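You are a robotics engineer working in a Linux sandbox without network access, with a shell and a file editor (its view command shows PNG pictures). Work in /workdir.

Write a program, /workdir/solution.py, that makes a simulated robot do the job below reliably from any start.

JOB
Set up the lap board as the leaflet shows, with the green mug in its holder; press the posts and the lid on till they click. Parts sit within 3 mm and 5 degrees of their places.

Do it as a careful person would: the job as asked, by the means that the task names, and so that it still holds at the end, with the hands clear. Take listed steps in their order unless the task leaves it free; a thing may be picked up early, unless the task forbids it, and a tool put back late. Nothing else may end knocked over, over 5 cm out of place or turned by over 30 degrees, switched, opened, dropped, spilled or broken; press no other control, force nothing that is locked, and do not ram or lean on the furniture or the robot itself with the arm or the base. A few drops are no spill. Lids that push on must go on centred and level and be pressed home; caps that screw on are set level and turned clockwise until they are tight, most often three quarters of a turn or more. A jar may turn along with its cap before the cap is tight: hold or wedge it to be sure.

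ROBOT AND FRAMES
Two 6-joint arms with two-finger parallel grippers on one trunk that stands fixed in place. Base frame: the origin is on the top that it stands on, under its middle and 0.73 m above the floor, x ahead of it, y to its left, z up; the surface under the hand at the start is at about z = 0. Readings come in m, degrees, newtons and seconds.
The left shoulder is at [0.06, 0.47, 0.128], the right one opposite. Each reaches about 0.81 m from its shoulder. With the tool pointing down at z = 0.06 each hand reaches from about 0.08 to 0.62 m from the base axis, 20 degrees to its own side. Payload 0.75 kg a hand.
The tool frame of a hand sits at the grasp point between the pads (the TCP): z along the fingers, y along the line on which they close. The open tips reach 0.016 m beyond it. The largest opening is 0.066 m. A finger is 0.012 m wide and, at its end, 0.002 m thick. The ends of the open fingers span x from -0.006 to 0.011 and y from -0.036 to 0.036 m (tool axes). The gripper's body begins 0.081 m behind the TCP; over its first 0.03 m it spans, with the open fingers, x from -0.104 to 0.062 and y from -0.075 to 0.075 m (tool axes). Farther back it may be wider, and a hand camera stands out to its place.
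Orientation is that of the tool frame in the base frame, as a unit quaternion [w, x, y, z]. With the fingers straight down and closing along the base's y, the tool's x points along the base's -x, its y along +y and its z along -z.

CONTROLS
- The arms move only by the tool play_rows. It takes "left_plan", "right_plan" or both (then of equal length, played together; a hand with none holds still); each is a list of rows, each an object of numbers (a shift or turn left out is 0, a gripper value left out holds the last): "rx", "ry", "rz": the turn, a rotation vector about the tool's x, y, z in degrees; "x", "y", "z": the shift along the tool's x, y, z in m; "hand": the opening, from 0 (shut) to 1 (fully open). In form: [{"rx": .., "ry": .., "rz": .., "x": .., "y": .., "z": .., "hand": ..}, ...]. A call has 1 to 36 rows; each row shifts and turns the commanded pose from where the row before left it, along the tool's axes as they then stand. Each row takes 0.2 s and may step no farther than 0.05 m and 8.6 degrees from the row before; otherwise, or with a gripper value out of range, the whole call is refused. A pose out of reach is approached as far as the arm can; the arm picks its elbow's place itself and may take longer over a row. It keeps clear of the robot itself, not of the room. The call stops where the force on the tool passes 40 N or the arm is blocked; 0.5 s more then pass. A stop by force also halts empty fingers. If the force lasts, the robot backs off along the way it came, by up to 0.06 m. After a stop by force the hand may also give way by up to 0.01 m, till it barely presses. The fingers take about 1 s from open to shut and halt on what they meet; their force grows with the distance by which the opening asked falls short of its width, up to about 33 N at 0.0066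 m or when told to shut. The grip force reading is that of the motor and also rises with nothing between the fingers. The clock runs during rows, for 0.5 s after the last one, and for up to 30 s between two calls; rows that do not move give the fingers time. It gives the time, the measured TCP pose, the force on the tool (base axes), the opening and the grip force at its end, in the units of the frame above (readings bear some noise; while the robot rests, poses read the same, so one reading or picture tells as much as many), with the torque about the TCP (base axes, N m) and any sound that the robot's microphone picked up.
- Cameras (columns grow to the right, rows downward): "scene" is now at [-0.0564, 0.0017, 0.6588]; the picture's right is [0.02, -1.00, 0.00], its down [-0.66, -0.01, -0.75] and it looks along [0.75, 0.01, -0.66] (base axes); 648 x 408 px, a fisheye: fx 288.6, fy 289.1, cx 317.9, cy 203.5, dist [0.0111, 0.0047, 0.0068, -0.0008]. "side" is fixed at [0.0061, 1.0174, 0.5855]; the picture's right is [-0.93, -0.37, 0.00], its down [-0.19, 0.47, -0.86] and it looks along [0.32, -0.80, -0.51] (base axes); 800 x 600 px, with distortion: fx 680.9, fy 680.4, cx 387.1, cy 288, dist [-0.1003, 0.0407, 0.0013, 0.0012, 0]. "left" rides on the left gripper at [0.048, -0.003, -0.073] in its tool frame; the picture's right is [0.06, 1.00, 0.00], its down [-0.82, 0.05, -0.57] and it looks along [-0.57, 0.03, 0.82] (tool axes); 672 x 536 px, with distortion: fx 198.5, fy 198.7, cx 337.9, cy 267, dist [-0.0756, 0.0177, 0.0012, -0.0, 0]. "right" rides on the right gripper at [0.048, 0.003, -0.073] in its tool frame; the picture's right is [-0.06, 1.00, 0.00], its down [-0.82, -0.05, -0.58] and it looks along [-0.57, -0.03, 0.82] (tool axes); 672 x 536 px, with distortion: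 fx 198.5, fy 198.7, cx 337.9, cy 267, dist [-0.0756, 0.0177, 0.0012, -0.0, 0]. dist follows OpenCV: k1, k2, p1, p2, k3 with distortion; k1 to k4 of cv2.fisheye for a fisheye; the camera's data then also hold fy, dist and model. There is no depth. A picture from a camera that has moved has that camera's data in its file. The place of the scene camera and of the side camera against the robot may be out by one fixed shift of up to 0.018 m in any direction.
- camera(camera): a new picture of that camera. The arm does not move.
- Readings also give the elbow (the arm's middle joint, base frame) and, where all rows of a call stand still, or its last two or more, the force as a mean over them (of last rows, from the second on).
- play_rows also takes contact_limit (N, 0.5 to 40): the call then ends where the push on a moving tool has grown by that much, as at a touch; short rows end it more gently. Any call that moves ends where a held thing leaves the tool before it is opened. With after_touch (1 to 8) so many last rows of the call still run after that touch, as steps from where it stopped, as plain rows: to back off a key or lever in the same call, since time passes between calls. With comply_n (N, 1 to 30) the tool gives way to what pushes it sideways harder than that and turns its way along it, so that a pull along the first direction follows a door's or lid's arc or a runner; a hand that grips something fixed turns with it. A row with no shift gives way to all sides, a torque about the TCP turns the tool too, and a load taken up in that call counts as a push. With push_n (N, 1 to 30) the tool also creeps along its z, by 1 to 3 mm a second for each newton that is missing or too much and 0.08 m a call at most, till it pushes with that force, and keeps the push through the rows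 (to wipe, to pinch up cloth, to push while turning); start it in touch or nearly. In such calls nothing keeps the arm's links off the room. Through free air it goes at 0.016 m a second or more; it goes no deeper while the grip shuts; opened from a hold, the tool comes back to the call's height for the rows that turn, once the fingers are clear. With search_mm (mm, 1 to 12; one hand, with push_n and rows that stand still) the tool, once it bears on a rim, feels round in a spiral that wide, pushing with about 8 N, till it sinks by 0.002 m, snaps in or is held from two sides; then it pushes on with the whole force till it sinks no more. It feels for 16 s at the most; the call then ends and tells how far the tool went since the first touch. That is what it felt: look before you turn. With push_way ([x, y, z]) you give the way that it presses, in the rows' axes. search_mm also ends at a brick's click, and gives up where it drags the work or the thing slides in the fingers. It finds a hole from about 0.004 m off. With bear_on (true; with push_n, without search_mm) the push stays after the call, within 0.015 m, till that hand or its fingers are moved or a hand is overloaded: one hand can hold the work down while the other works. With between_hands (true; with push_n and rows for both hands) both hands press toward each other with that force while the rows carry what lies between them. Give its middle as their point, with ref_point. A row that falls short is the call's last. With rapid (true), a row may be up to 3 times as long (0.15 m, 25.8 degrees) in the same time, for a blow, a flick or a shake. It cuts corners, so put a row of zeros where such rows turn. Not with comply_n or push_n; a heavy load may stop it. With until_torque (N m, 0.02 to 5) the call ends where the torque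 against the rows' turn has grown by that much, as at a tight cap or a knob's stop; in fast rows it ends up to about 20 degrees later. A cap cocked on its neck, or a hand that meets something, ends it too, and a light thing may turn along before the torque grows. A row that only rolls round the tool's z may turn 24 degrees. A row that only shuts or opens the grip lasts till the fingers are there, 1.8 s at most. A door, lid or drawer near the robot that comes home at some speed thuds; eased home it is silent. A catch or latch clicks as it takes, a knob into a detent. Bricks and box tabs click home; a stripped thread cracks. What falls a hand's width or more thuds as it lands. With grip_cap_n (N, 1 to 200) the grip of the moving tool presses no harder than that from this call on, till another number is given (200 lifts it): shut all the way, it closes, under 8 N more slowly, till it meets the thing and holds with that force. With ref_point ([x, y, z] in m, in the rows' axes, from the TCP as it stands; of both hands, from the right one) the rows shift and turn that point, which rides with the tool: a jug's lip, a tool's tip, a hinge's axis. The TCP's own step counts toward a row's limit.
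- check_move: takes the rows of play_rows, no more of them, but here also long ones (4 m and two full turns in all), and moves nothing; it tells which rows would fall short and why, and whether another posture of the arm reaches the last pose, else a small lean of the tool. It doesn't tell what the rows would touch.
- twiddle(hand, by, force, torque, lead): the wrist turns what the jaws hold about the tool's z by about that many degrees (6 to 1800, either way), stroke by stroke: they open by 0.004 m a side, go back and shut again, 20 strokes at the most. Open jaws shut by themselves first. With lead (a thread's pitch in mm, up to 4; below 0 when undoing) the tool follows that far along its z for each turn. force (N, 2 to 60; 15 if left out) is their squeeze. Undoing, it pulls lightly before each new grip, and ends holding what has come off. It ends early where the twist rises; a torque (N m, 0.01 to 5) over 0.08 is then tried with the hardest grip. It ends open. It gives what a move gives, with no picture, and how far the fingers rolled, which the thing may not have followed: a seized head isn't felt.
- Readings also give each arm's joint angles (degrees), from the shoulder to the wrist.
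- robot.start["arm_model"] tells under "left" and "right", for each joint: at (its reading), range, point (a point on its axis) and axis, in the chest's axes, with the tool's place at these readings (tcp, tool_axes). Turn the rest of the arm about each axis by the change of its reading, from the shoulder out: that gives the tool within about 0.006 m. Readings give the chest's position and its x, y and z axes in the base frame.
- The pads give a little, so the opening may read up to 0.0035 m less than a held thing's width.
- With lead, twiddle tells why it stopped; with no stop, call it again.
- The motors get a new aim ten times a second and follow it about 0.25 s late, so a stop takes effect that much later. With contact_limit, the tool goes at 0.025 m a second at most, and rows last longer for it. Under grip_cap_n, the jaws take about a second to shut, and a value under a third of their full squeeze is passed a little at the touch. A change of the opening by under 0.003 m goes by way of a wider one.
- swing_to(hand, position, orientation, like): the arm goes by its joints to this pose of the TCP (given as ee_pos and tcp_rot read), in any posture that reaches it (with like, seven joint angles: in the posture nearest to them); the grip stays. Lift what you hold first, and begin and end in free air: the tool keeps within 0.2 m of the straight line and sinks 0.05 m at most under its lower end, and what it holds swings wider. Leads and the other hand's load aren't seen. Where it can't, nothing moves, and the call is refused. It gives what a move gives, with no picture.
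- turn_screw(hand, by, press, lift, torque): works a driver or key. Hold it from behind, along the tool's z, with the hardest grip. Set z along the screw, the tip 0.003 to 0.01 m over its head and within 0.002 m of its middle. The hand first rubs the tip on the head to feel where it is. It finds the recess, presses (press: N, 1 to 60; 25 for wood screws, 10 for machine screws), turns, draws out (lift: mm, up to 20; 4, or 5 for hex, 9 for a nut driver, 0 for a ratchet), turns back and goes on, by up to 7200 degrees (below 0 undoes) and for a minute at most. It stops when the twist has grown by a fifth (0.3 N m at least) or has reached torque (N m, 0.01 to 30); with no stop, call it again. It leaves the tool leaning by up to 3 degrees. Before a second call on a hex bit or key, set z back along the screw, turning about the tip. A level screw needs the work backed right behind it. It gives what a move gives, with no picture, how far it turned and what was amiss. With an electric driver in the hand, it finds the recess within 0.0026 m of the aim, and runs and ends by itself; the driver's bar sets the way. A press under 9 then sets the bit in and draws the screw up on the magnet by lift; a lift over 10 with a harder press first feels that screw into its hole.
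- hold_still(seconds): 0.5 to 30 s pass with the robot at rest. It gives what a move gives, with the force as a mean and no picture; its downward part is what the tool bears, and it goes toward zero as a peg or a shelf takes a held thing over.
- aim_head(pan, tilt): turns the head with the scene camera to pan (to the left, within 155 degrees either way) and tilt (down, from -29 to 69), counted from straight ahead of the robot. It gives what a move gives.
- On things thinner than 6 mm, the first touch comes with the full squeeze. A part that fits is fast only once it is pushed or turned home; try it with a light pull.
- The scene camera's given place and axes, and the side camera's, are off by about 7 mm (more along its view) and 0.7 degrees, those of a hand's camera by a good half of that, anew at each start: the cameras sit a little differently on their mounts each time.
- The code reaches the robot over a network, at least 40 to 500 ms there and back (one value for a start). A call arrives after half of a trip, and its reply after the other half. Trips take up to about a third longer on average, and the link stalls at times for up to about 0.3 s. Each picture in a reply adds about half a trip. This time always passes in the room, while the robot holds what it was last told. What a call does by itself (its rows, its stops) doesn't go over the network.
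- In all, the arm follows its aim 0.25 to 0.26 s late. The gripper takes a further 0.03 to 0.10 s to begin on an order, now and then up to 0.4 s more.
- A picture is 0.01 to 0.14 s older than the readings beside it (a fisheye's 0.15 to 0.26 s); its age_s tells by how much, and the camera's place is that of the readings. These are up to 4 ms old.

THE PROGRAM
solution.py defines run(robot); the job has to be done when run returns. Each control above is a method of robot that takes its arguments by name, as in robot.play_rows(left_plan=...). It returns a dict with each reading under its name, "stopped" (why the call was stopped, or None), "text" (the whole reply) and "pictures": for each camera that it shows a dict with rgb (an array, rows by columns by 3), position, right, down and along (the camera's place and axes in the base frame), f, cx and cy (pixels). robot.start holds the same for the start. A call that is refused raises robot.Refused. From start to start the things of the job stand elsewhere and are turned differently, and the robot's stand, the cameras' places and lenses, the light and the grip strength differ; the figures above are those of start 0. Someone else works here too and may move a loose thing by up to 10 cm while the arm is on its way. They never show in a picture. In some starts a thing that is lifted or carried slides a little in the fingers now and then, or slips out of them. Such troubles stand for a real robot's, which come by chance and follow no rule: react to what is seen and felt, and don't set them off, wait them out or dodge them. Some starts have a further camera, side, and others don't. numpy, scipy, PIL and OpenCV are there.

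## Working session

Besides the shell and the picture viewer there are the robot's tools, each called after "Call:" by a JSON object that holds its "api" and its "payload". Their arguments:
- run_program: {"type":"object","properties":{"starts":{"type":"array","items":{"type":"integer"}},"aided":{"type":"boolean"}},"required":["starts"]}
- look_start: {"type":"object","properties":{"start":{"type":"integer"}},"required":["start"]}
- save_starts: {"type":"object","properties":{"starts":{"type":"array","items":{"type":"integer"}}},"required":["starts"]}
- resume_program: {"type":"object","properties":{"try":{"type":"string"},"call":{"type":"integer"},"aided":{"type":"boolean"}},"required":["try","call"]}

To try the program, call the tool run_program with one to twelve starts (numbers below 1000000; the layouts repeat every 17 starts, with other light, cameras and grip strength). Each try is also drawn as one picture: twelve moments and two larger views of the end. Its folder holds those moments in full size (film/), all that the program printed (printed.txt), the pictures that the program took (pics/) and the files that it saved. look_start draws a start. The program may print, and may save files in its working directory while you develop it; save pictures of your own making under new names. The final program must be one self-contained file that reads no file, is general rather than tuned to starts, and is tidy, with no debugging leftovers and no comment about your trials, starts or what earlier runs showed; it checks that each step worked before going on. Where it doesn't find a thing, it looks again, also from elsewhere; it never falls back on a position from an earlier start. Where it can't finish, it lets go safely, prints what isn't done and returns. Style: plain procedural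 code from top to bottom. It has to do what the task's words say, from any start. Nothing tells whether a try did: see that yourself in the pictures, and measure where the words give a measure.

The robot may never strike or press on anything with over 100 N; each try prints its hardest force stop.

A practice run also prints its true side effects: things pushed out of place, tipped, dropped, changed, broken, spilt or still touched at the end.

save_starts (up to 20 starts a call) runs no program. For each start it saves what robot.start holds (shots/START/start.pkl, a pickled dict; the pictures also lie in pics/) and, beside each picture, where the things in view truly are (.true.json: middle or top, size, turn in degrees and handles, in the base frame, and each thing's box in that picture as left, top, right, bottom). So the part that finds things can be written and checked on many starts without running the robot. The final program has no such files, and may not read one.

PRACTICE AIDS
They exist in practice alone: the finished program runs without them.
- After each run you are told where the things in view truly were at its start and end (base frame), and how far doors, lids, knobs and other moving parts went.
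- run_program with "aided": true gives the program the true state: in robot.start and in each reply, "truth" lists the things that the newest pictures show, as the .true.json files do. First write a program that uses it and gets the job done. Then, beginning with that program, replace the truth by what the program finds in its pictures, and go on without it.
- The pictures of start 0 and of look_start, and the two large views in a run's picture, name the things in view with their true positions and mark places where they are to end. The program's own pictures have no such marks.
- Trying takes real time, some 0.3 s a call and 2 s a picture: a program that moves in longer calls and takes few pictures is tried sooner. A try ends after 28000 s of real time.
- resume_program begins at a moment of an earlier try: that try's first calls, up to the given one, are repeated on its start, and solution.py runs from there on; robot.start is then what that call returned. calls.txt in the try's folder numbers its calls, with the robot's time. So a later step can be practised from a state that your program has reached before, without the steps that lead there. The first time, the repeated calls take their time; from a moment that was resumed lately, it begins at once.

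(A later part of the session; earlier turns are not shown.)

```bash
cd /workdir && cat src/f_motion.py src/e_plan.py
```

```text
# ---------------------------------------------------------------- moving

# For each joint: N mm per degree, and the degrees by which friction holds it back.
STIFFNESS = np.radians([77, 225, 215, 47, 80, 47]) * 1000
STICTION = np.array([0.24, 0.58, 0.44, 0.08, 0.13, 0.27])


def read(w, reply):
    """Takes in a reply: the joint angles, refined by the finer reading of the TCP, the openings and clicks."""
    for arm in w.arms:
        side = SIDES[arm.name]
        q = np.delete(reply[arm.name + '_joint angles'], 2) * [-side, 1, 1, -side, 1, -side]
        slopes = jacobian(arm, q, [0, 0, 0])[:3]
        miss = apply(arm.stand, np.multiply(reply[arm.name + '_ee_pos'], 1000))[0] - tool(arm, q)[:3, 3]
        arm.reading = q + slopes.T @ np.linalg.solve(slopes @ slopes.T + 3 * np.eye(3), miss)
        arm.opening = reply[arm.name + '_opening'] * 1000
        arm.force = np.array(reply[arm.name + '_ft_force'])
    w.clicked |= 'snap' in reply['text'] or 'click' in reply['text']


def sag(arm, q):
    """How far the arm's weight draws the joints from their command."""
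    upper, fore, hand = np.sin(np.radians(np.cumsum(q[[1, 2, 4]]) + [11, 0, 0]))
    return arm.bias + [0, 0.85 * upper + 0.55 * fore + 0.07 * hand, 0.55 * fore + 0.07 * hand, 0, 0.2 * hand, 0]


def guess_command(arm):
    """At the start and after a stop, the command from which rows count is only roughly known."""
    arm.command, arm.anchored = arm.reading - sag(arm, arm.reading), False


def anchor(w, arm):
    """Sets the command to a known pose where the arm is."""
    guess_command(arm)
    T = inv(arm.stand) @ tool(arm, arm.command)
    with suppress(w.robot.Refused):
        read(w, w.robot.swing_to(hand=arm.name, position=(T[:3, 3] / 1000).tolist(),
                                 orientation=np.roll(Rotation.from_matrix(T[:3, :3]).as_quat(), 1).tolist()))
        arm.anchored = True


def send(w, arm, rows, **options):
    reply = w.robot.play_rows(**{arm.name + '_plan': rows}, **options)
    read(w, reply)
    if reply['stopped'] or 'out of reach' in reply['text']:
        guess_command(arm)
        raise Trouble(reply['stopped'] or 'the %s arm fell short' % arm.name)


def play(w, arm, commands):
    """Takes the command through a list of joint angles."""
    commands = np.vstack([between(arm, a, b, 45) for a, b in zip([arm.command] + commands, commands)])
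    for some in np.array_split(commands, (len(commands) + 35) // 36):
        poses = tool(arm, np.vstack([arm.command, some]))
        steps = unpose(inv(poses[:-1]) @ poses[1:]) / [1000, 1000, 1000, 1, 1, 1]
        send(w, arm, [dict(zip(('x', 'y', 'z', 'rx', 'ry', 'rz'), step)) for step in steps.tolist()])
        arm.command = some[-1]


def follow(w, arm, way, free=True):
    """Moves through a list of joint angles, leading by sag and friction. In free air it learns from the miss."""
    leads = STICTION * np.clip(np.diff([joints(arm), *way], axis=0) / 0.04, -1, 1)
    play(w, arm, [q - arm.offsets - sag(arm, q) + lead for q, lead in zip(way, leads)])
    arm.bias = np.clip(arm.bias + free * 0.35 * np.clip(joints(arm) - way[-1], -1, 1), -2, 2)


def glide(w, arm, T, step=12, free=True):
    """Moves the tool in a straight line to the pose T, slowing down towards it."""
    now = tool(arm)
    change = unpose(inv(now) @ T)
    count = int(max(norm(change[:3]) / step, norm(change[3:]) / 3)) + 2
    shares = 1 - np.linspace(1, 0, count + 1)[1:] ** 1.5
    follow(w, arm, solve_joints(arm, now @ pose(*np.outer(change, shares))), free)


def travel(w, arm, goal):
    """Moves to the joint angles goal by a clear way."""
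    if not arm.anchored and clearance(w, arm, joints(arm), arm.opening, arm.held) > 30:
        anchor(w, arm)
    corners = [joints(arm)] + plan_path(w, arm, goal)
    way = np.vstack([between(arm, a, b, 30 if arm.held else 40) for a, b in zip(corners, corners[1:])])
    follow(w, arm, way)


def settle(w, arm, T, point, tolerance):
    """Nudges the tool until a point of it is where the pose T has it. The wrist alone makes fine corrections."""
    scale = np.array([tolerance, tolerance, 1.6, 1.2, 1.2, 1.5])
    for allowed in [1] * 5 + [1.2, 1.4, 1.6, 1.8, 2, 2.5, 3]:
        q, now = joints(arm), tool(arm)
        miss = np.r_[(apply(T, point) - apply(now, point))[0], unpose(T @ inv(now))[3:]] / scale
        if max(norm(miss[:2]), abs(miss[2:]).max()) < allowed:
            return
        if arm.force[2] > 13 or norm(arm.force) > 25:
            break
        slopes = jacobian(arm, q, point) / scale[:, None]
        step = np.r_[0, 0, 0, np.linalg.lstsq(slopes[:, 3:], miss, rcond=None)[0]]
        if abs(miss - slopes @ step).max() > 0.8 * allowed:
            step = np.linalg.solve(slopes.T @ slopes + 0.05 * np.eye(6), slopes.T @ miss)
        follow(w, arm, q + np.outer([0.5, 0.9], step))
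    raise Trouble('the %s hand does not get to its place' % arm.name)


def press(w, arm, T, point, forces):
    """Bears down on a point of the tool, which is held up at the pose T, with one force (N) after the other."""
    q = solve_joints(arm, T)
    give = np.degrees(jacobian(arm, q, point)[2]) / STIFFNESS
    play(w, arm, [q - arm.offsets - sag(arm, q) - force * give for force in forces])


def set_fingers(w, arm, opening):
    send(w, arm, [{'hand': min(opening / 66, 1)}])


def rise(w, arm, height):
    follow(w, arm, [raised(arm, joints(arm), z) for z in np.linspace(0, height, int(height / 15) + 2)[1:]])


def park(w, arm):
    if abs(joints(arm) - PARKED).max() > 12:
        travel(w, arm, PARKED)


# ---------------------------------------------------------------- planning

def grips(height, tilts, radius=0, lean=0, bearings=(0,), along=0):
    """Tool poses in a part's frame that pinch it across its middle or, with a radius, across its wall."""
    return np.array([pose(rz=bearing) @ pose(along, radius, height, rx=-lean) @ pose(rz=flip) @ pose(ry=180 - tilt)
                     @ pose(*-PINCH) for bearing in bearings for flip in (0, 180)[:2 if radius or along else 1]
                     for tilt in range(-tilts, tilts + 1, 5)])


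def part(grips, width, opening, depth, base='board', seat=TOP, click=0, play=0, wobble=(1, 6, 1)):
    """How a part is handled: its grips and their width, the opening to come with, how deep it goes in, what it
    is set on and how high, the hardest push (N) for its click, how far off the middle it may be let go where
    nothing centres it, and how far it may turn in the fingers."""
    release = max(width + 10, 21)
    return Record(**locals())


PARTS = dict(
    pad=part(grips(10, 30), 58, 66, 5, play=2),
    post=part(grips(38, 130), 20, 44, 12, click=22),
    ring=part(grips(8, 35, 42.6, bearings=(35, 60, 85)), 9, 30, 22, seat=76, wobble=(4, 4, 4)),
    mug=part(grips(110, 45, 39, 4), 3, 24, 64, seat=29, play=1.2, wobble=(4, 4, 6)),
    lid=part(grips(19, 40), 24, 46, 8, 'mug', 118, click=30),
    straw=part(grips(172, 110), 8, 34, 145, 'lid', -114),
    cup=part(grips(26, 140), 39, 60, 9, play=2),
    bowl=part(grips(31, 35, 51, 15), 3, 24, 8, play=1.3, wobble=(4, 4, 6)),
    spoon=part(np.vstack([grips(17, 60, along=x) for x in (-20, 10, 25, 39)] + [grips(12, 60, along=64)]),
               26, 38, 8, play=1.3))

PARKED = np.array([0, -30, 90, 0, 108, 0.])


def box_gaps(points, boxes):
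    """How far points lie outside the nearest of some rounded boxes."""
    gaps = np.inf
    for x, y, a, b, radius, foot, top in boxes:
        along, across = abs(points[..., 0] - x) - a, abs(points[..., 1] - y) - b
        aside = np.hypot(np.maximum(along, 0), np.maximum(across, 0)) - radius
        over = np.maximum(points[..., 2] - top, foot - points[..., 2])
        gaps = np.minimum(gaps, np.hypot(np.maximum(aside, 0), np.maximum(over, 0))
                          + np.minimum(np.maximum(aside, over), 0))
    return gaps


def room(w, middles, radii, but, ease):
    """The least gap between some balls and everything but one thing. Gaps under fingertips count ease times."""
    ease = np.where(radii < 4, ease, 1)
    gaps = box_gaps(middles, np.vstack([FIXTURES, BEYOND])) - radii
    gaps = np.minimum(gaps, (middles[..., 2] - radii) * ease)
    for thing in w.things:
        if thing is not but:
            gap = box_gaps(apply(inv(thing.T), middles), thing.kind.bulk) - radii
            gaps = np.minimum(gaps, gap * ease if thing.name == 'board' else gap)
    return gaps.min(-1)


def clearance(w, arm, q, opening, but=None, load=None, ease=1):
    """The least gap around the arm at joint angles q, with the points of its load in the tool's frame."""
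    middles, radii = arm_balls(arm, np.stack([q, q - arm.offsets]), opening)
    (middles, as_read), radii = middles[..., :-3, :], radii[:-3]
    allowed = (box_gaps(apply(inv(arm.stand), as_read), KEEP_OUT) - radii).min(-1)
    if load is not None:
        middles = np.concatenate([middles, apply(tool(arm, q), load)], -2)
        radii = np.r_[radii, np.full(len(load), 4)]
    return np.minimum(room(w, middles, radii, but, ease), 2 * allowed + 2)


def load_of(arm):
    return apply(arm.hold, arm.held.kind.skin) if arm.held else None


def effort(w, arm, poses, rise, opening, but, slack=0):
    """How awkward it is to come down by rise on each of some tool poses; infinite where it can't be done.
    A lying straw is so thin that the fingertips must be let go down to the table."""
    heights = np.linspace(7 * (but.name == 'straw'), rise, 3)
    q = np.stack([solve_joints(arm, pose(z=z) @ poses) for z in heights], -2)
    spare = leeway(arm, q).min(-1) + min(slack, 3)
    able = (spare > 0) & (np.ptp(q, axis=-2).max(-1) < 70) & (abs(q[..., 0, 0]) < 125)
    able &= norm(apply(poses, [0, 0, -HAND])[..., 0, :2] - shoulder(arm)[:2], axis=-1) > 105
    cost = np.full(able.shape, np.inf)
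    if able.any():
        gap = clearance(w, arm, q[able], opening, but, ease=5).min(-1) + slack
        q, tilt = q[able][:, 0], angle(poses[able][:, :3, 2], [0, 0, -1])
        cost[able] = (np.where(gap > 2, (18 / np.maximum(gap, 2)) ** 2, np.inf) + 6 / (spare[able] + 1.5)
                      + (q[:, 3] / 70) ** 2 + (q[:, 5] / 200) ** 2 + (tilt / 25) ** 2
                      + sum(6 * ramp(norm(q - failed, axis=1), 40, 10) for failed in arm.failures))
    return cost


def symmetries(thing):
    return pose(rz=np.arange(0, 360, thing.kind.period or 10))


def fallen(T):
    return T[2, 2] < 0.7


def pick_opening(thing, T):
    """A fallen part may lie close to others, and a touch can't tip it."""
    return PARTS[thing.name].release if fallen(T) else PARTS[thing.name].opening


def way_in(thing, T):
    """The pose of a part, drawn out to where the hand comes down for it: before the mouth of a fallen mug."""
    return T @ pose(z=30) if thing.name == 'mug' and fallen(T) else T


def pick_rise(thing):
    return 70 if thing.name in ('post', 'straw') else 50


def in_sight(arm, hold):
    """Tells whether the hand camera sees the foot of a part that is held in this way."""
    return angle(unit(apply(inv(arm.mount) @ hold, [0, 0, -10])[..., 0, :]), [0, 0, 1]) < 54


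def pick_effort(w, arm, thing, T, held):
    """How awkward some grips are on a part at the pose T.
    When a fallen part can't be had otherwise, the fingers may wedge in beside it."""
    slack = 4 * np.clip(len(arm.failures) - 1, 0, 2) * (T is thing.T and fallen(T))
    return np.max([effort(w, arm, each @ held, pick_rise(thing), pick_opening(thing, T), thing, slack)
                   for each in np.unique([T, way_in(thing, T)], axis=0)], 0)


def least_effort(w, thing, T):
    held = symmetries(thing)[:, None] @ PARTS[thing.name].grips
    return min(pick_effort(w, arm, thing, T, held).min() for arm in w.arms)


def plan_move(w, arm, thing, start, goal):
    """The cost of moving a part with this arm, and the tool's pose on the part for it."""
    part = PARTS[thing.name]
    held = symmetries(thing)[:, None] @ part.grips
    placing = effort(w, arm, goal @ held, part.depth + 20, part.release, thing).min(0)
    held, placing = held[:, placing < np.inf], placing[placing < np.inf]
    if not len(placing):
        return np.inf, None
    aslant = abs(start @ held)[..., 2, 1] - abs(held[..., 2, 1]) > 0.15
    lever = norm(apply(held, PINCH)[..., 0, :2], axis=-1)
    skewed = (abs(inv(held)[..., 1, 3]) > 20) & (abs(held[..., 2, 0]) > 0.53)
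    cost = (pick_effort(w, arm, thing, start, held) + placing + 50 * aslant + 40 * skewed
            + 8 * ~in_sight(arm, inv(held)) + (lever / 35) ** 4 + (held[..., 2, 0] > 0.05))
    return cost.min(), held[np.unravel_index(cost.argmin(), cost.shape)] if cost.min() < np.inf else None


def least_cost(w, thing, start, goal):
    return min(plan_move(w, arm, thing, start, goal)[0] for arm in w.arms)


def raised(arm, q, rise):
    """Joint angles with the tool that much higher, drawn in and tipped as far as the arm needs."""
    T = pose(z=rise) @ tool(arm, q)
    wrist = apply(T, [0, 0, -HAND])[0] - shoulder(arm)
    most = np.sqrt(max(595 ** 2 - wrist[2] ** 2, 200 ** 2))
    T[:2, 3] -= unit(wrist[:2]) * (norm(wrist[:2]) - np.clip(norm(wrist[:2]), 140, most))
    return np.clip(solve_joints(arm, T), LOWEST + arm.offsets, HIGHEST + arm.offsets)


def between(arm, a, b, step):
    """Joint angles from a (left out) to b, by which the tool moves step mm, or a fifth as many degrees, at most."""
    way = tool(arm, np.linspace(a, b, 9))
    changes = unpose(inv(way[:-1]) @ way[1:]).reshape(8, 2, 3)
    length = max((norm(changes, axis=-1) * [8, 44]).max(), abs(b - a).max() * 5)
    return np.linspace(a, b, int(length / step) + 2)[1:]


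def plan_path(w, arm, goal):
    """The corners of a clear way to the joint angles goal."""
    start, load = joints(arm), load_of(arm)
    ends = []
    for q in (start, goal):
        ends += [q] + [raised(arm, q, rise) for rise in (35, 70, 120, 190)] + [np.r_[q[0], PARKED[1:5], q[5]]]
    ends = np.array(ends)
    here, there = clearance(w, arm, ends[[0, 6]], arm.opening, arm.held, load)
    allowed = min(8, here - 2, max(there - 2, -3))
    costs = np.zeros((12, 12))
    for i, j in zip(*np.triu_indices(12, 1)):
        if i < 6 <= j or i in (0, 6):
            way = between(arm, ends[i], ends[j], 25)
            gaps = clearance(w, arm, way, arm.opening, arm.held, load)
            costs[i, j] = 6 + len(way) + (np.maximum(35 - gaps, 0) ** 2).sum() / 30 if gaps.min() > allowed else np.inf
    total = costs[0, :6, None] + costs[:6, 6:] + costs[6, 6:]
    if total.min() == np.inf:
        raise Trouble('there is no clear way for the %s arm' % arm.name)
    i, j = np.unravel_index(total.argmin(), total.shape)
    return [ends[k] for k in dict.fromkeys([i, 6 + j, 6]) if k]
```

```bash
cd /workdir && cat src/a_base.py src/b_things.py src/c_arm.py
```

```text
"""Sets up the lap board: pad, posts, ring, mug, lid, straw, pill cup, bowl and spoon.

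The scene camera finds the things. The hand cameras calibrate the arms on the board, and then
measure each part before it is gripped, in the fingers and in its place.
Lengths are in mm and angles in degrees, except in the robot's own calls.
"""
from contextlib import suppress
from types import SimpleNamespace as Record

import cv2
import numpy as np
from numpy.linalg import inv, norm
from scipy.optimize import least_squares
from scipy.spatial.transform import Rotation


class Trouble(Exception):
    """A step did not go as it should."""


# ---------------------------------------------------------------- poses

def pose(x=0, y=0, z=0, rx=0, ry=0, rz=0):
    """The 4 x 4 pose with this shift and rotation vector; arrays give arrays of poses."""
    v = np.stack(np.broadcast_arrays(x, y, z, rx, ry, rz), -1).astype(float)
    T = np.tile(np.eye(4), v.shape[:-1] + (1, 1))
    turns = Rotation.from_rotvec(v[..., 3:].reshape(-1, 3), degrees=True)
    T[..., :3, :3] = turns.as_matrix().reshape(v.shape[:-1] + (3, 3))
    T[..., :3, 3] = v[..., :3]
    return T


def unpose(T):
    """The shift and the rotation vector of a pose."""
    return np.concatenate([T[..., :3, 3], Rotation.from_matrix(T[..., :3, :3]).as_rotvec(degrees=True)], -1)


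def apply(T, points):
    return np.atleast_2d(points) @ np.swapaxes(T[..., :3, :3], -1, -2) + T[..., None, :3, 3]


def unit(v):
    return v / (norm(v, axis=-1, keepdims=True) + 1e-12)


def dot(a, b):
    return (a * b).sum(-1)


def angle(a, b):
    return np.degrees(np.arccos(np.clip(dot(a, b), -1, 1)))


def ramp(value, zero, one):
    return np.clip((value - zero) / (one - zero), 0, 1)


# ---------------------------------------------------------------- shapes

# Colours as hue, its tolerance, and the least and most saturation.
HUES = dict(wood=(36, 9, 0.2, 0.62), yellow=(46, 7, 0.56, 1), orange=(22, 9, 0.52, 1), red=(1, 10, 0.3, 1),
            blue=(220, 15, 0.35, 1), green=(115, 35, 0.11, 0.7), pink=(333, 14, 0.18, 0.7))
RGB = dict(table=(130, 130, 130), unseen=(100, 100, 100), steel=(170, 170, 170), white=(225, 225, 225),
           black=(36, 36, 36), wood=(205, 170, 115), yellow=(205, 170, 35), orange=(200, 90, 20),
           red=(160, 28, 25), blue=(35, 75, 160), green=(120, 165, 120), pink=(190, 100, 135))
COLOUR = Record(**{name: i for i, name in enumerate(RGB)})
PALETTE = np.array(list(RGB.values()), float)


def swept(colours, profile, at=(0, 0), half=(0, 0), n=64):
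    """A profile of (radius, height) swept round a point or, with half, round a rectangle."""
    r, z = np.array(profile, float).T
    if half[0]:
        a = np.radians(np.add.outer([0, 90, 180, 270], np.linspace(0, 90, n // 4))).ravel()
    else:
        a = np.arange(n) * 2 * np.pi / n
    corners = np.repeat([[1, 1], [-1, 1], [-1, -1], [1, -1]], n // 4, 0) * half
    xy = (corners[:, None] * (r > 0)[:, None] + np.c_[np.cos(a), np.sin(a)][:, None] * r[:, None]) + at
    return colours, np.dstack([xy, np.tile(z, (n, 1))])


def solid(colour, profile, **where):
    return swept(colour, [(0, profile[0][1])] + profile + [(0, profile[-1][1])], **where)


def hoop(colours, profile, **where):
    return swept(colours, profile[-1:] + profile + profile[:1], **where)


def mesh(*pieces):
    """Corners, four-sided faces, and edges (two corners and two faces each) of swept pieces."""
    corners, faces, edges, colours, piece = [], [], [], [], []
    for k, (names, grid) in enumerate(pieces):
        n, m = grid.shape[:2]
        v = sum(map(len, corners)) + np.arange(n * m).reshape(n, m)
        f = sum(map(len, faces)) + np.arange(n * (m - 1)).reshape(n, m - 1)
        w = np.roll(v, -1, 0)
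        corners.append(grid.reshape(-1, 3))
        faces.append(np.stack([v[:, :-1], w[:, :-1], w[:, 1:], v[:, 1:]], -1).reshape(-1, 4))
        edges.append(np.stack([v[:, :-1], v[:, 1:], f, np.roll(f, 1, 0)], -1).reshape(-1, 4))
        edges.append(np.stack([v[:, 1:-1], w[:, 1:-1], f[:, :-1], f[:, 1:]], -1).reshape(-1, 4))
        colours.append(np.resize([getattr(COLOUR, name) for name in names.split()], f.size))
        piece.append(np.full(f.size, k))
    return Record(corners=np.vstack(corners), faces=np.vstack(faces), edges=np.vstack(edges),
                  colours=np.concatenate(colours), piece=np.concatenate(piece))


def spread_points(shape, count, colour=None):
    """Points spread evenly over a mesh's faces of one colour; the first is the most central."""
    faces = shape.faces if colour is None else shape.faces[shape.colours == colour]
    quads = shape.corners[faces]
    s, t = np.meshgrid(np.linspace(0, 1, 3), np.linspace(0, 1, 17))
    shares = np.stack([(1 - s) * (1 - t), s * (1 - t), s * t, (1 - s) * t], -1).reshape(-1, 4)
    points = (shares @ quads).reshape(-1, 3)
    chosen = [norm(points - (points.min(0) + points.max(0)) / 2, axis=1).argmin()]
    far = np.full(len(points), np.inf)
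    while len(chosen) < count:
        far = np.minimum(far, norm(points - points[chosen[-1]], axis=1))
        chosen.append(far.argmax())
    return points[chosen]


def fingers(opening):
    """The two fingers in the tool's frame: their ends exactly, the rest generously."""
    pieces = []
    for side in (1, -1):
        for colour, cuts in (('black', [(-45, -21.1, 21.4, 4.9, 26), (16, -1.6, 8.4, 0, 1.8)]),
                             ('unseen', [(-80, -20, 22, 4, 45), (-42, -22, 22, 4.2, 46), (-22, -9, 17, 4, 42),
                                         (-12, -6, 13, 4, 14)])):
            grid = np.array([[(x0, y0, z), (x1, y0, z), (x1, y1, z), (x0, y1, z)] for z, x0, x1, y0, y1 in cuts])
            ends = np.tile(grid.mean(1, keepdims=True), (1, 4, 1))
            grid = np.concatenate([ends[:1], grid, ends[-1:]]).swapaxes(0, 1)
            pieces.append((colour, ((grid + [0, opening / 2, 0]) * [1, side, 1])[::side]))
    return mesh(*pieces)


# ---------------------------------------------------------------- the things

TOP = 18
HOLDER, CUP_RIM, BOWL_RIM, SLOT = (98, 12), (-2, 70), (-100, 35), (-105, -72)
LUGS = [(57 * np.cos(a), 57 * np.sin(a)) for a in np.radians([90, 210, 330])]
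STUDS = np.add(HOLDER, LUGS)


def rim(at, inner, outer, height):
    top = TOP + height
    profile = [(outer, TOP), (outer, top - 0.6), (outer - 0.6, top), (inner + 1.75, top), (inner, top - 1.75),
               (inner, TOP)]
    return hoop('unseen unseen white white white unseen unseen', profile, at=at)


def kind(colour, pieces, bulk, period=0, lying=()):
    """A kind of thing. Its bulk is a list of rounded boxes: x, y, half length, half width, radius, foot, top.
    It looks the same when turned by period (0: by any angle), and may lie tipped by the angles in lying."""
    shape, colour = mesh(*pieces), getattr(COLOUR, colour)
    return Record(colour=colour, shape=shape, bulk=np.array(bulk, float), period=period, lying=lying,
                  marks=spread_points(shape, 48, colour), skin=spread_points(shape, 70))


KINDS = dict(
    leaflet=kind('white', [('white', apply(pose(ry=27), solid('white', [(0.5, 0), (0.5, 297)],
                                                               half=(1, 210), n=8)[1]))],
                 [(100 + z / 4, 0, 98 - z / 4, 210, 3, 0, z + 8) for z in range(0, 270, 15)], period=360),
    board=kind('wood', [solid('wood', [(25, 3), (25, TOP)], half=(155, 85), n=32),
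                        rim(BOWL_RIM, 46.5, 51, 8), rim(CUP_RIM, 17.35, 21.8, 9), rim(HOLDER, 30.3, 34.7, 5),
                        hoop('unseen unseen white unseen unseen', [(2.3, TOP), (2.3, 25.8), (0.1, 25.8), (0.1, TOP)],
                             at=SLOT, half=(52.4, 15.05), n=8)],
               [(0, 0, 155, 85, 25, 0, TOP)], period=360),
    block=kind('wood', [solid('wood', [(2, 0), (2, 45)], half=(24, 24), n=12)], [(0, 0, 24, 24, 2, 0, 45)], period=90),
    bowl=kind('red', [solid('red', [(42.5, 0), (56, 45.6)])],
              [(0, 0, 0, 0, 50, 0, 23), (0, 0, 0, 0, 56, 23, 46)], lying=[180]),
    mug=kind('green', [solid('green', [(31.5, 0), (41, 125)])],
             [(0, 0, 0, 0, 36, 0, 60), (0, 0, 0, 0, 41, 60, 125)], lying=[85.6, 180]),
    ring=kind('yellow', [hoop('yellow', [(47.3, 0), (47.3, 16), (40, 16), (38, 14), (38, 2), (40, 0)])]
              + [solid('yellow', [(11.4, 0), (11.4, 16)], at=at, n=32) for at in LUGS],
              [(0, 0, 0, 0, 48, 0, 16)] + [(*at, 0, 0, 12, 0, 16) for at in LUGS], period=120),
    pad=kind('blue', [solid('blue', [(29, 0), (29, 11)])], [(0, 0, 0, 0, 29, 0, 11)]),
    cup=kind('orange', [solid('orange', [(15, 0), (19.9, 38)])], [(0, 0, 0, 0, 20, 0, 38)], lying=[82.6, 180]),
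    straw=kind('pink', [solid('pink', [(3.85, 0), (3.85, 190)], n=24)], [(0, 0, 0, 0, 5, 0, 190)], lying=[90]),
    lid=kind('white', [solid('white', [(33, 0), (38, 7), (42.3, 7), (42.3, 10), (12, 10), (12, 31)])],
             [(0, 0, 0, 0, 43, 0, 10), (0, 0, 0, 0, 12, 0, 31)], lying=[180, 145]),
    spoon=kind('black', [solid('black', [(0.1, 0), (2.8, 1.2), (4, 4), (4, 20), (2.8, 22.8), (0.1, 24)],
                               half=(45.5, 8.8), n=16),
                         solid('steel', [(0.5, 13.5), (0.5, 15.5)], at=(70, 0), half=(20, 3.8), n=8),
                         ('steel', solid('steel', [(9, 7), (18, 14.5)], n=24)[1] * [1.4, 1, 1] + [112, 0, 0])],
               [(0, 0, 46, 9, 4, 0, 25), (95, 0, 27, 0, 18, 0, 16)], period=360),
    post=kind('black', [solid('black', [(9.8, 0), (9.8, 56), (8, 58)], n=32),
                        solid('steel', [(4, 58), (4, 74), (2.5, 79)], n=12)],
              [(0, 0, 0, 0, 10, 0, 58), (0, 0, 0, 0, 5, 0, 79)], lying=[90]))


# ---------------------------------------------------------------- the arms' geometry

SIDES = dict(left=1, right=-1)
LOWEST = np.array([-170, -98, 26, -165, 12, -170])
HIGHEST = np.array([170, 66, 172, 165, 122, 170])
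UPPER_ARM, FOREARM, HAND = np.hypot(60, 300), 300, 199.7
PINCH = np.array([3.4, 0, 11])

# Balls (x, y, z, radius) that cover a finger, the rest of the hand, the forearm and the upper arm.
FINGER_BALLS = np.array([(0, 1, 14, 2), (7, 1, 14, 2), (-2, 3.5, 5, 3.5), (8, 3.5, 5, 3.5), (-4, 6.5, -5, 5),
                         (8, 6.5, -5, 5), (-6, 9.5, -17, 8), (9, 9.5, -17, 8), (-7, 18, -36, 15), (7, 18, -36, 15),
                         (3, 29, -42, 18), (2, 24, -64, 23)])
HAND_BALLS = np.array([(x, y, -96, 22) for x in (-15, 15) for y in (-60, -30, 0, 30, 60)]
                      + [(53, 0, -81, 16), (-86, 0, -122, 32), (-45, 0, -132, 22), (0, 0, -135, 35),
                         (0, 0, -168, 38), (0, 0, -200, 38)])
FOREARM_BALLS = np.array([(0, 0, z, 25 if 90 < z < 170 else 45) for z in range(0, 290, 35)])
UPPER_BALLS = np.array([(0, 0, z, 48 if z < 50 or z > 250 else 30) for z in range(300, -1, -50)])

# The arms' bases and the head's pole as rounded boxes, and the zones that the robot won't let its hands into.
FIXTURES = np.array([(60, y, 0, 0, r, 0, top) for y in (470, -470) for r, top in ((108, 12), (74, 85), (62, 170))]
                    + [(-70, y, 50, 35, 10, 0, 70) for y in (470, -470)]
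                    + [(x, 0, 0, 0, r, 0, top) for x, r, top in ((0, 52, 75), (-15, 42, 180), (-65, 60, 560))], float)
KEEP_OUT = np.array([(60, y, 0, 0, 116, 0, 86) for y in (470, -470)]
                    + [(-70, y, 50, 35, 10, 0, 86) for y in (470, -470)])

# The wall behind the table, and the room that things on the tables to either side may take.
BEYOND = np.array([(1240, 0, 500, 2000, 10, 0, 2000)] + [(0, y, 2000, 500, 10, 0, 100) for y in (1220, -1220)])


def shoulder(arm):
    return np.array([60, 470 * SIDES[arm.name], 128])


def links(arm, q):
    """The poses of the upper arm, the forearm and the tool at joint angles q."""
    q = np.moveaxis(np.asarray(q, float), -1, 0)
    upper = arm.stand @ pose(*shoulder(arm), rz=q[0]) @ pose(ry=q[1])
    fore = upper @ pose(60, 0, 300, ry=q[2])
    return upper, fore, fore @ pose(z=FOREARM, rz=q[3]) @ pose(ry=q[4]) @ pose(z=HAND, rz=q[5])


def joints(arm):
    return arm.reading + arm.offsets


def tool(arm, q=None):
    return links(arm, joints(arm) if q is None else q)[2]


def solve_joints(arm, T):
    """The joint angles for tool poses T; a pose out of reach gives a straight elbow."""
    T = inv(arm.stand) @ T
    x, y, z = np.moveaxis(T[..., :3, 3] - HAND * T[..., :3, 2] - shoulder(arm), -1, 0)
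    far = np.clip(np.sqrt(x * x + y * y + z * z), 10, UPPER_ARM + FOREARM - 0.01)
    bend = np.arccos((far ** 2 - UPPER_ARM ** 2 - FOREARM ** 2) / (2 * UPPER_ARM * FOREARM))
    rise = np.arccos((far ** 2 + UPPER_ARM ** 2 - FOREARM ** 2) / (2 * far * UPPER_ARM))
    crook = np.arctan2(60, 300)
    q = np.degrees([np.arctan2(y, x), np.arctan2(np.hypot(x, y), z) - rise - crook, bend + crook])
    M = inv(pose(rz=q[0]) @ pose(ry=q[1] + q[2])) @ T
    wrist = np.degrees([np.arctan2(M[..., 1, 2], M[..., 0, 2]), np.arccos(np.clip(M[..., 2, 2], -1, 1)),
                        np.arctan2(M[..., 2, 1], -M[..., 2, 0])])
    return np.stack([*q, *wrist], -1)


def leeway(arm, q):
    """How far the joints stay inside their ranges."""
    return np.minimum(q - arm.offsets - LOWEST, HIGHEST - q + arm.offsets).min(-1)


def jacobian(arm, q, point):
    """How a point of the tool shifts, and how the tool turns, for a degree of each joint."""
    T, moved = tool(arm, q), tool(arm, q + 0.01 * np.eye(6))
    turns = Rotation.from_matrix(moved[:, :3, :3] @ T[:3, :3].T).as_rotvec(degrees=True)
    return np.c_[apply(moved, point)[:, 0] - apply(T, point), turns].T / 0.01


def arm_balls(arm, q, opening):
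    """The middles and radii of the balls that cover an arm, the fingers' first."""
    finger = FINGER_BALLS + [0, opening / 2, 0, 0]
    groups = np.vstack([finger, finger * [1, -1, 1, 1], HAND_BALLS]), FOREARM_BALLS, UPPER_BALLS
    middles = [apply(T, balls[:, :3]) for T, balls in zip(links(arm, q)[::-1], groups)]
    return np.concatenate(middles, -2), np.vstack(groups)[:, 3]
```

```bash
cd /workdir && cat src/d_vision.py; cat dev/build.py; ls runs | tail -15
```

```text
# ---------------------------------------------------------------- pictures

TABLE = np.stack(np.meshgrid(np.arange(-50., 710, 4), np.arange(-640., 641, 4), 0.), -1).reshape(-1, 3)


def project(view, points):
    """The pixels of points that are given in the camera's frame."""
    lens, k = view.lens, view.lens['dist']
    x, y, z = np.moveaxis(points, -1, 0)
    if lens['model'] == 'fisheye':
        r = np.hypot(x, y) + 1e-9
        t = np.arctan2(r, z)
        scale = t * np.polyval([k[3], k[2], k[1], k[0], 1], t * t) / r
        u, v = x * scale, y * scale
    else:
        x, y = x / np.maximum(z, 0.1), y / np.maximum(z, 0.1)
        r2 = np.minimum(x * x + y * y, 9)
        scale = np.polyval([k[4], k[1], k[0], 1], r2) + 2 * (k[2] * y + k[3] * x) * (r2 < 9)
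        u, v = x * scale + k[3] * r2, y * scale + k[2] * r2
    return np.stack([u * lens['f'] + lens['cx'], v * lens['fy'] + lens['cy']], -1)


def in_picture(view, pixels):
    return ((pixels > 6) & (pixels < np.array(view.image.shape[1::-1]) - 7)).all(-1)


def nearest(view, pixels):
    """Rows and columns for indexing a picture."""
    whole = np.clip(pixels + 0.5, 0, np.array(view.image.shape[1::-1]) - 1).astype(int)
    return whole[..., 1], whole[..., 0]


def paint(view, mask, points):
    """Marks the pixels that the hull of some points in the room covers."""
    points = apply(inv(view.T), points)
    pixels = project(view, points[unit(points)[:, 2] > 0.25])
    if len(pixels) > 2:
        cv2.fillConvexPoly(mask, cv2.convexHull(np.round(pixels).astype(np.int32)), 1)


def make_view(picture, T, balls, arm):
    """Balances a picture, rates each pixel for each colour and masks the robot."""
    image = picture['rgb'].astype(np.float32)
    greys = image[::4, ::4].reshape(-1, 3)
    greys = np.vstack([greys[(greys.min(1) > 60) & (greys.max(1) < 245)], PALETTE[:1]])
    cast = unit(PALETTE[0])
    for tolerance in (0.14, 0.07, 0.04):
        off = norm(unit(greys) - cast, axis=1)
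        chosen = greys[off <= max(tolerance, off.min())]
        cast = unit(np.median(unit(chosen), 0))
    image *= unit(PALETTE[0]) / cast * 130 / np.clip(np.percentile(chosen.mean(1), 35), 95, 170)
    hue, saturation, value = cv2.split(cv2.cvtColor(image, cv2.COLOR_RGB2HSV))
    like = np.ones((len(RGB),) + hue.shape, np.float32)
    like[COLOUR.black] = ramp(value, 85, 50)
    like[COLOUR.white] = ramp(value, 90, 200) * ramp(saturation, 0.33, 0.15)
    for name, (middle, tolerance, least, most) in HUES.items():
        like[getattr(COLOUR, name)] = (ramp(abs((hue - middle + 180) % 360 - 180), 1.6 * tolerance, tolerance)
                                       * ramp(saturation, least - 0.06, least + 0.06)
                                       * ramp(saturation, most + 0.08, most) * ramp(value, 25, 45))
    view = Record(lens=picture, T=T, image=image, like=like, arm=arm, robot=np.zeros(hue.shape, np.uint8))
    globe = unit(np.array(list(np.ndindex(3, 3, 3))) - 1.)
    for middle, radius in zip(*balls):
        paint(view, view.robot, middle + globe * (radius + 12))
    for x, y, a, b, radius, foot, top in FIXTURES[:-1]:
        paint(view, view.robot, swept('', [(radius, foot), (radius, top)], (x, y), (a, b), 16)[1].reshape(-1, 3))
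    return view


def facing(shape, T):
    """A mesh in the camera's frame: corners, faces, their normals, and planes (below 0: facing the camera)."""
    corners = apply(T, shape.corners)
    quads = corners[shape.faces]
    normals = np.cross(quads[:, 2] - quads[:, 0], quads[:, 3] - quads[:, 1])
    return corners, quads, normals, dot(normals, quads.mean(1))


def cast_rays(rays, bodies):
    """How far each ray goes, the colour that it meets, and on which of the bodies."""
    depth, colour, owner = np.full(len(rays), 9000.), np.zeros(len(rays), int), np.full(len(rays), -1)
    for body, (shape, T) in enumerate(bodies):
        ways = unit(apply(T, shape.corners))
        middle = unit(ways.mean(0))
        cone = (ways @ middle).min()
        near = np.flatnonzero(rays @ middle >= (cone if cone > 0.1 else -1))
        if not len(near):
            continue
        _, quads, normals, planes = facing(shape, T)
        front = np.flatnonzero(planes < -1e-6)
        sides = np.cross(quads[front], np.roll(quads[front], -1, 1))
        i, j = np.nonzero((rays[near] @ sides[:, 1].T <= 0) & (rays[near] @ sides[:, 3].T <= 0))
        inside = (dot(rays[near[i], None], sides[j, ::2]) <= 1e-9).all(1)
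        i, j = near[i[inside]], front[j[inside]]
        far = planes[j] / np.minimum(dot(rays[i], normals[j]), -1e-9)
        np.minimum.at(depth, i, far)
        first = far <= depth[i]
        colour[i[first]], owner[i[first]] = shape.colours[j[first]], body
    return depth, colour, owner


def outline(view, bodies):
    """Points on the first body's visible outline: where on the body, which way is out, and the colours in and out."""
    shape, T = bodies[0]
    focal = view.lens['f']
    corners, quads, _, planes = facing(shape, T)
    shown = ((planes < -1e-6) & (shape.colours != COLOUR.unseen))[shape.edges[:, 2:]]
    edges = np.vstack([shape.edges[shown[:, 0] & ~shown[:, 1]][:, :3],
                       shape.edges[shown[:, 1] & ~shown[:, 0]][:, [0, 1, 3]]])
    lengths = norm(unit(corners[edges[:, 0]]) - unit(corners[edges[:, 1]]), axis=1) * focal
    ends = np.cumsum(lengths)
    marks = np.arange(0.5, lengths.sum(), np.clip(lengths.sum() / 200, 1.5, 4))
    which = np.searchsorted(ends, marks)
    a, b = corners[edges[which, 0]], corners[edges[which, 1]]
    share = (ends[which] - marks) / lengths[which]
    weight_a, weight_b = share * norm(b, axis=1), (1 - share) * norm(a, axis=1)
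    points = (a * weight_a[:, None] + b * weight_b[:, None]) / (weight_a + weight_b)[:, None]
    out = unit(np.cross(a, b))
    out *= -np.sign(dot(out, quads[edges[which, 2]].mean(1)))[:, None]
    pixels = project(view, points)
    rays = np.vstack([unit(points) + out * step / focal for step in (-0.7, 1.2, 3)])
    depth, colour, owner = (found.reshape(3, -1) for found in cast_rays(rays, bodies))
    own = shape.colours[edges[which, 2]]
    ways = unit(project(view, points + 0.1 * unit(b - a)) - pixels)[:, ::-1] * [1, -1]
    ways *= np.sign(dot(ways, project(view, points + 0.1 * out) - pixels))[:, None]
    seen = (in_picture(view, pixels) & (points[:, 2] > 10) & (view.robot[nearest(view, pixels)] == 0)
            & (owner[0] == 0) & (colour[0] == own) & (colour[1] != own) & (colour[2] == colour[1])
            & (depth[1:] > norm(points, axis=1) - 4).all(0))
    return apply(inv(T), points)[seen], ways[seen], own[seen], colour[1, seen]


def cut_across(view, pixels, ways, steps):
    """The lines that go by some steps along a way from each pixel, and the picture's colours on them."""
    lines = pixels[:, None] + steps[:, None] * ways[:, None]
    aside = ways[:, None, ::-1] * [1, -1]
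    return lines, sum(cv2.remap(view.image, (lines + k * aside).astype(np.float32), None, cv2.INTER_LINEAR,
                                borderMode=cv2.BORDER_REPLICATE) for k in (-1, 0, 1)) / 3


def find_edges(view, pixels, ways, inner, outer, reach):
    """How far out from each pixel the picture has an edge between the two colours, and how much that counts."""
    steps = np.arange(-reach - 3, reach + 3.1, 0.5)
    lines, colours = cut_across(view, pixels, ways, steps)
    by_light = (inner <= COLOUR.black) | (outer == COLOUR.black)
    contrast = unit(np.where(by_light[:, None], PALETTE[inner] - PALETTE[outer],
                             unit(PALETTE[inner]) - unit(PALETTE[outer])))
    level = dot(colours, contrast[:, None])
    fall = np.where(by_light[:, None], (level[:, 4:-6] - level[:, 6:-4]) / 2, level[:, 3:-7] - level[:, 7:-3])
    like = view.like[(inner[:, None],) + nearest(view, lines)]
    fitting = ramp(np.maximum(like[:, :-10], like[:, 3:-7]), 0, 0.4) * (1 - 0.7 * like[:, 10:] * ~by_light[:, None])
    # Steel mirrors any colour, and black plastic that is seen at a glance mirrors some of what lies behind it.
    steel, black, value = inner == COLOUR.steel, inner == COLOUR.black, colours.max(-1) + 1
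    fall[steel] = 0.35 * norm(colours[steel, 4:-6] - colours[steel, 6:-4], axis=-1)
    fitting[black] = np.maximum(fitting, ramp(value[:, :-10] / value[:, 10:], 0.85, 0.55))[black]
    merit = (fall * fitting)[:, 1:-1] * (fall[:, 1:-1] >= fall[:, :-2]) * (fall[:, 1:-1] > fall[:, 2:])
    steps, each = steps[6:-6], np.arange(len(pixels))
    best = np.argmax(np.sqrt(np.maximum(merit, 0)) * np.exp(-0.5 * (steps / reach) ** 2), 1)
    near = colours[each[:, None], best[:, None] + np.arange(1, 12)]
    change = dot(near[:, :-2] - near[:, 2:], unit(near[:, 2] - near[:, 8])[:, None])
    peak = change.max(1)
    change = np.maximum(change - 0.45 * peak[:, None], 0)
    shift = steps[best] + change @ np.arange(-2, 2.1, 0.5) / (change.sum(1) + 1e-9)
    return shift, (merit[each, best] > 3.2) * np.clip(peak / 45, 0.3, 1) * np.where(steel, 0.1, 1)


def fit_outline(view, shape, T, others, about, spread, reach):
    """Moves a mesh from pose T until its outline lies on the picture's edges. spread tells how far it may
    shift and turn in the frame about, and reach how many pixels off the edges may lie at first.
    The fit tells the count of outline points in sight, the share of them that lie on edges, and by its glint
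    how clearly the steel shows; that is below 0 if the picture is blank where the steel should be."""
    to_camera = inv(view.T)
    others = [(other, to_camera @ at) for other, at in others]
    before, after = to_camera @ about, inv(about) @ T
    prior = np.diag(1 / np.r_[spread, 0.2] ** 2)
    x = np.zeros(7)
    for reach in [r for r in (60, 45, 32, 24, 18, 13, 10, 7, 5, 4, 3, 2, 2) if r <= reach]:
        points, ways, inner, outer = outline(view, [(shape, before @ pose(*x[:6]) @ after)] + others)
        if len(points) < 12:
            return Record(T=T, share=0, count=0, score=0, glint=0)
        nudged = x[:6] + 0.01 * np.vstack([np.zeros(6), np.eye(6)])
        pixels = project(view, apply(before @ pose(*nudged.T) @ after, points))
        shift, weight = find_edges(view, pixels[0], ways, inner, outer, reach)
        slopes = np.c_[dot(pixels[1:] - pixels[0], ways).T / 0.01, np.ones(len(points))]
        miss = shift - x[6]
        for _ in range(6):
            trust = weight / (1 + (miss / (reach / 4)) ** 2) / (0.4 + reach / 5) ** 2
            firmness = slopes.T @ (slopes * trust[:, None]) + prior
            step = np.linalg.solve(firmness, slopes.T @ (trust * (shift - x[6])) - prior @ x)
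            miss = shift - x[6] - slopes @ step
        x += step
    worth = np.where(inner == COLOUR.steel, 0.15, 1)
    met, count = worth @ ((weight > 0) & (abs(miss) < 1.2)), worth.sum()
    colours = cut_across(view, pixels[0], ways, np.arange(-3.5, 3.6, 0.5))[1]
    glints = ramp(norm(colours[:, 4:] - colours[:, :-4], axis=-1).max(1), 6, 20) - 0.5
    view.shown = pixels[0], weight, miss  #dbg
    return Record(T=about @ pose(*x[:6]) @ after, share=met / count, count=count, score=met / (count + 8),
                  glint=glints[inner == COLOUR.steel].sum(), firmness=firmness)


def score(fit):
    return fit.score


def beats(fit, other, margin):
    """Tells whether a fit is clearly better than another, and not just because less of its outline shows."""
    return fit.share > other.share + margin and fit.share * fit.count > other.share * other.count


def stances(kind, lying):
    """The ways in which a thing can rest on a level surface at the origin."""
    if lying:
        tips = [(tip, yaw) for tip in kind.lying for yaw in range(0, 360 if tip < 180 else 1, 10)]
    else:
        tips = [(0, yaw) for yaw in range(0, kind.period or 1, 10)]
    turned = [pose(rz=yaw) @ pose(ry=tip) for tip, yaw in tips]
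    return [pose(z=-apply(T, kind.shape.corners)[:, 2].min() * lying) @ T for T in turned]


def sightings(view, kind, poses, spots, taken):
    """Puts each of the poses on each of the spots, and gives those, best first, that have most of the
    thing's colour inside its outline and least around it. Pixels that are taken count for neither."""
    like = view.like[kind.colour] * (taken == 0)
    compass = unit(np.array([(np.cos(a), np.sin(a)) for a in np.radians(range(0, 360, 30))]))
    scores, found = [], []
    for T in poses:
        marks = apply(T, kind.marks)
        pixels = project(view, apply(inv(view.T), spots + [0, 0, marks[0, 2]]))
        chosen = spots[in_picture(view, pixels) & (like[nearest(view, pixels)] > 0.45)]
        chosen = chosen[np.random.default_rng(0).permutation(len(chosen))[:30000 // len(poses)]] - marks[0] * [1, 1, 0]
        pixels = project(view, apply(inv(view.T), chosen[:, None] + marks))
        hull = np.take_along_axis(pixels, (pixels @ compass.T).argmax(1)[..., None], 1)
        hull += 3.5 * compass + 0.08 * (hull - hull.mean(1, keepdims=True))
        around = np.hstack([hull + share * (np.roll(hull, 1, 1) - hull) for share in (0, 0.33, 0.67)])
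        lengths = np.tile(norm(np.roll(hull, 1, 1) - hull, axis=-1), 3)
        pixels += 1.2 * unit(pixels.mean(1, keepdims=True) - pixels)
        scores.append(like[nearest(view, pixels)].mean(1) - dot(like[nearest(view, around)], lengths) / lengths.sum(1))
        found.append(np.tile(T, (len(chosen), 1, 1)))
        found[-1][:, :3, 3] += chosen
    scores, found = np.concatenate(scores), np.concatenate(found)
    places = apply(found, kind.marks[:4])
    best = []
    while len(best) < 8 and len(scores) and scores.max() > 0.12:
        best.append(found[scores.argmax()])
        scores[norm(places - places[scores.argmax()], axis=-1).max(1) < 0.25 * norm(np.ptp(kind.marks, axis=0))] = 0
    return best


import sys,glob
s=''.join(open(f).read() for f in sorted(glob.glob('/workdir/src/*.py')))
if 'final' in sys.argv: s=''.join(l for l in s.splitlines(True) if not l.rstrip().endswith('#dbg'))
else: s+=open('/workdir/dev/trace.py').read()
for a in sys.argv:
    if a.startswith('drop='): s=s.replace('_DROP = {}','_DROP = dict(%s)'%a[5:].replace(':','='))
compile(s,'solution.py','exec')
open('/workdir/solution.py' if 'tmp' not in sys.argv else '/workdir/tmp/sol.py','w').write(s); print(len(s.splitlines()),'lines')
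017_start120
017_start121
017_start122
018_start119
018_start123
018_start124
018_start125
018_start126
018_start127
018_start128
018_start129
018_start130
018_start131
018_start132
018_start133
```

```bash
cd /workdir && grep -n "Trouble" runs/018_start133/log.txt; n=$(grep -n "Trouble" runs/018_start133/log.txt | head -1 | cut -d: -f1); sed -n "$((n-32)),$((n+2))p" runs/018_start133/log.txt | cut -c1-200
```

```text
sed: invalid option -- '3'
Usage: sed [OPTION]... {script-only-if-no-other-script} [input-file]...

  -n, --quiet, --silent
                 suppress automatic printing of pattern space
      --debug
                 annotate program execution
  -e script, --expression=script
                 add the script to the commands to be executed
  -f script-file, --file=script-file
                 add the contents of script-file to the commands to be executed
  --follow-symlinks
                 follow symlinks when processing in place
  -i[SUFFIX], --in-place[=SUFFIX]
                 edit files in place (makes backup if SUFFIX supplied)
  -l N, --line-length=N
                 specify the desired line-wrap length for the 'l' command
  --posix
                 disable all GNU extensions.
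  -E, -r, --regexp-extended
                 use extended regular expressions in the script
                 (for portability use POSIX -E).
  -s, --separate
                 consider files as separate rather than as a single,
                 continuous long stream.
      --sandbox
                 operate in sandbox mode (disable e/r/w commands).
  -u, --unbuffered
                 load minimal amounts of data from the input files and flush
                 the output buffers more often
  -z, --null-data
                 separate lines by NUL characters
      --help     display this help and exit
      --version  output version information and exit

If no -e, --expression, -f, or --file option is given, then the first
non-option argument is taken as the sed script to interpret.  All
remaining arguments are names of input files; if no input files are
specified, then the standard input is read.

GNU sed home page: <https://www.gnu.org/software/sed/>.
General help using GNU software: <https://www.gnu.org/gethelp/>.
```

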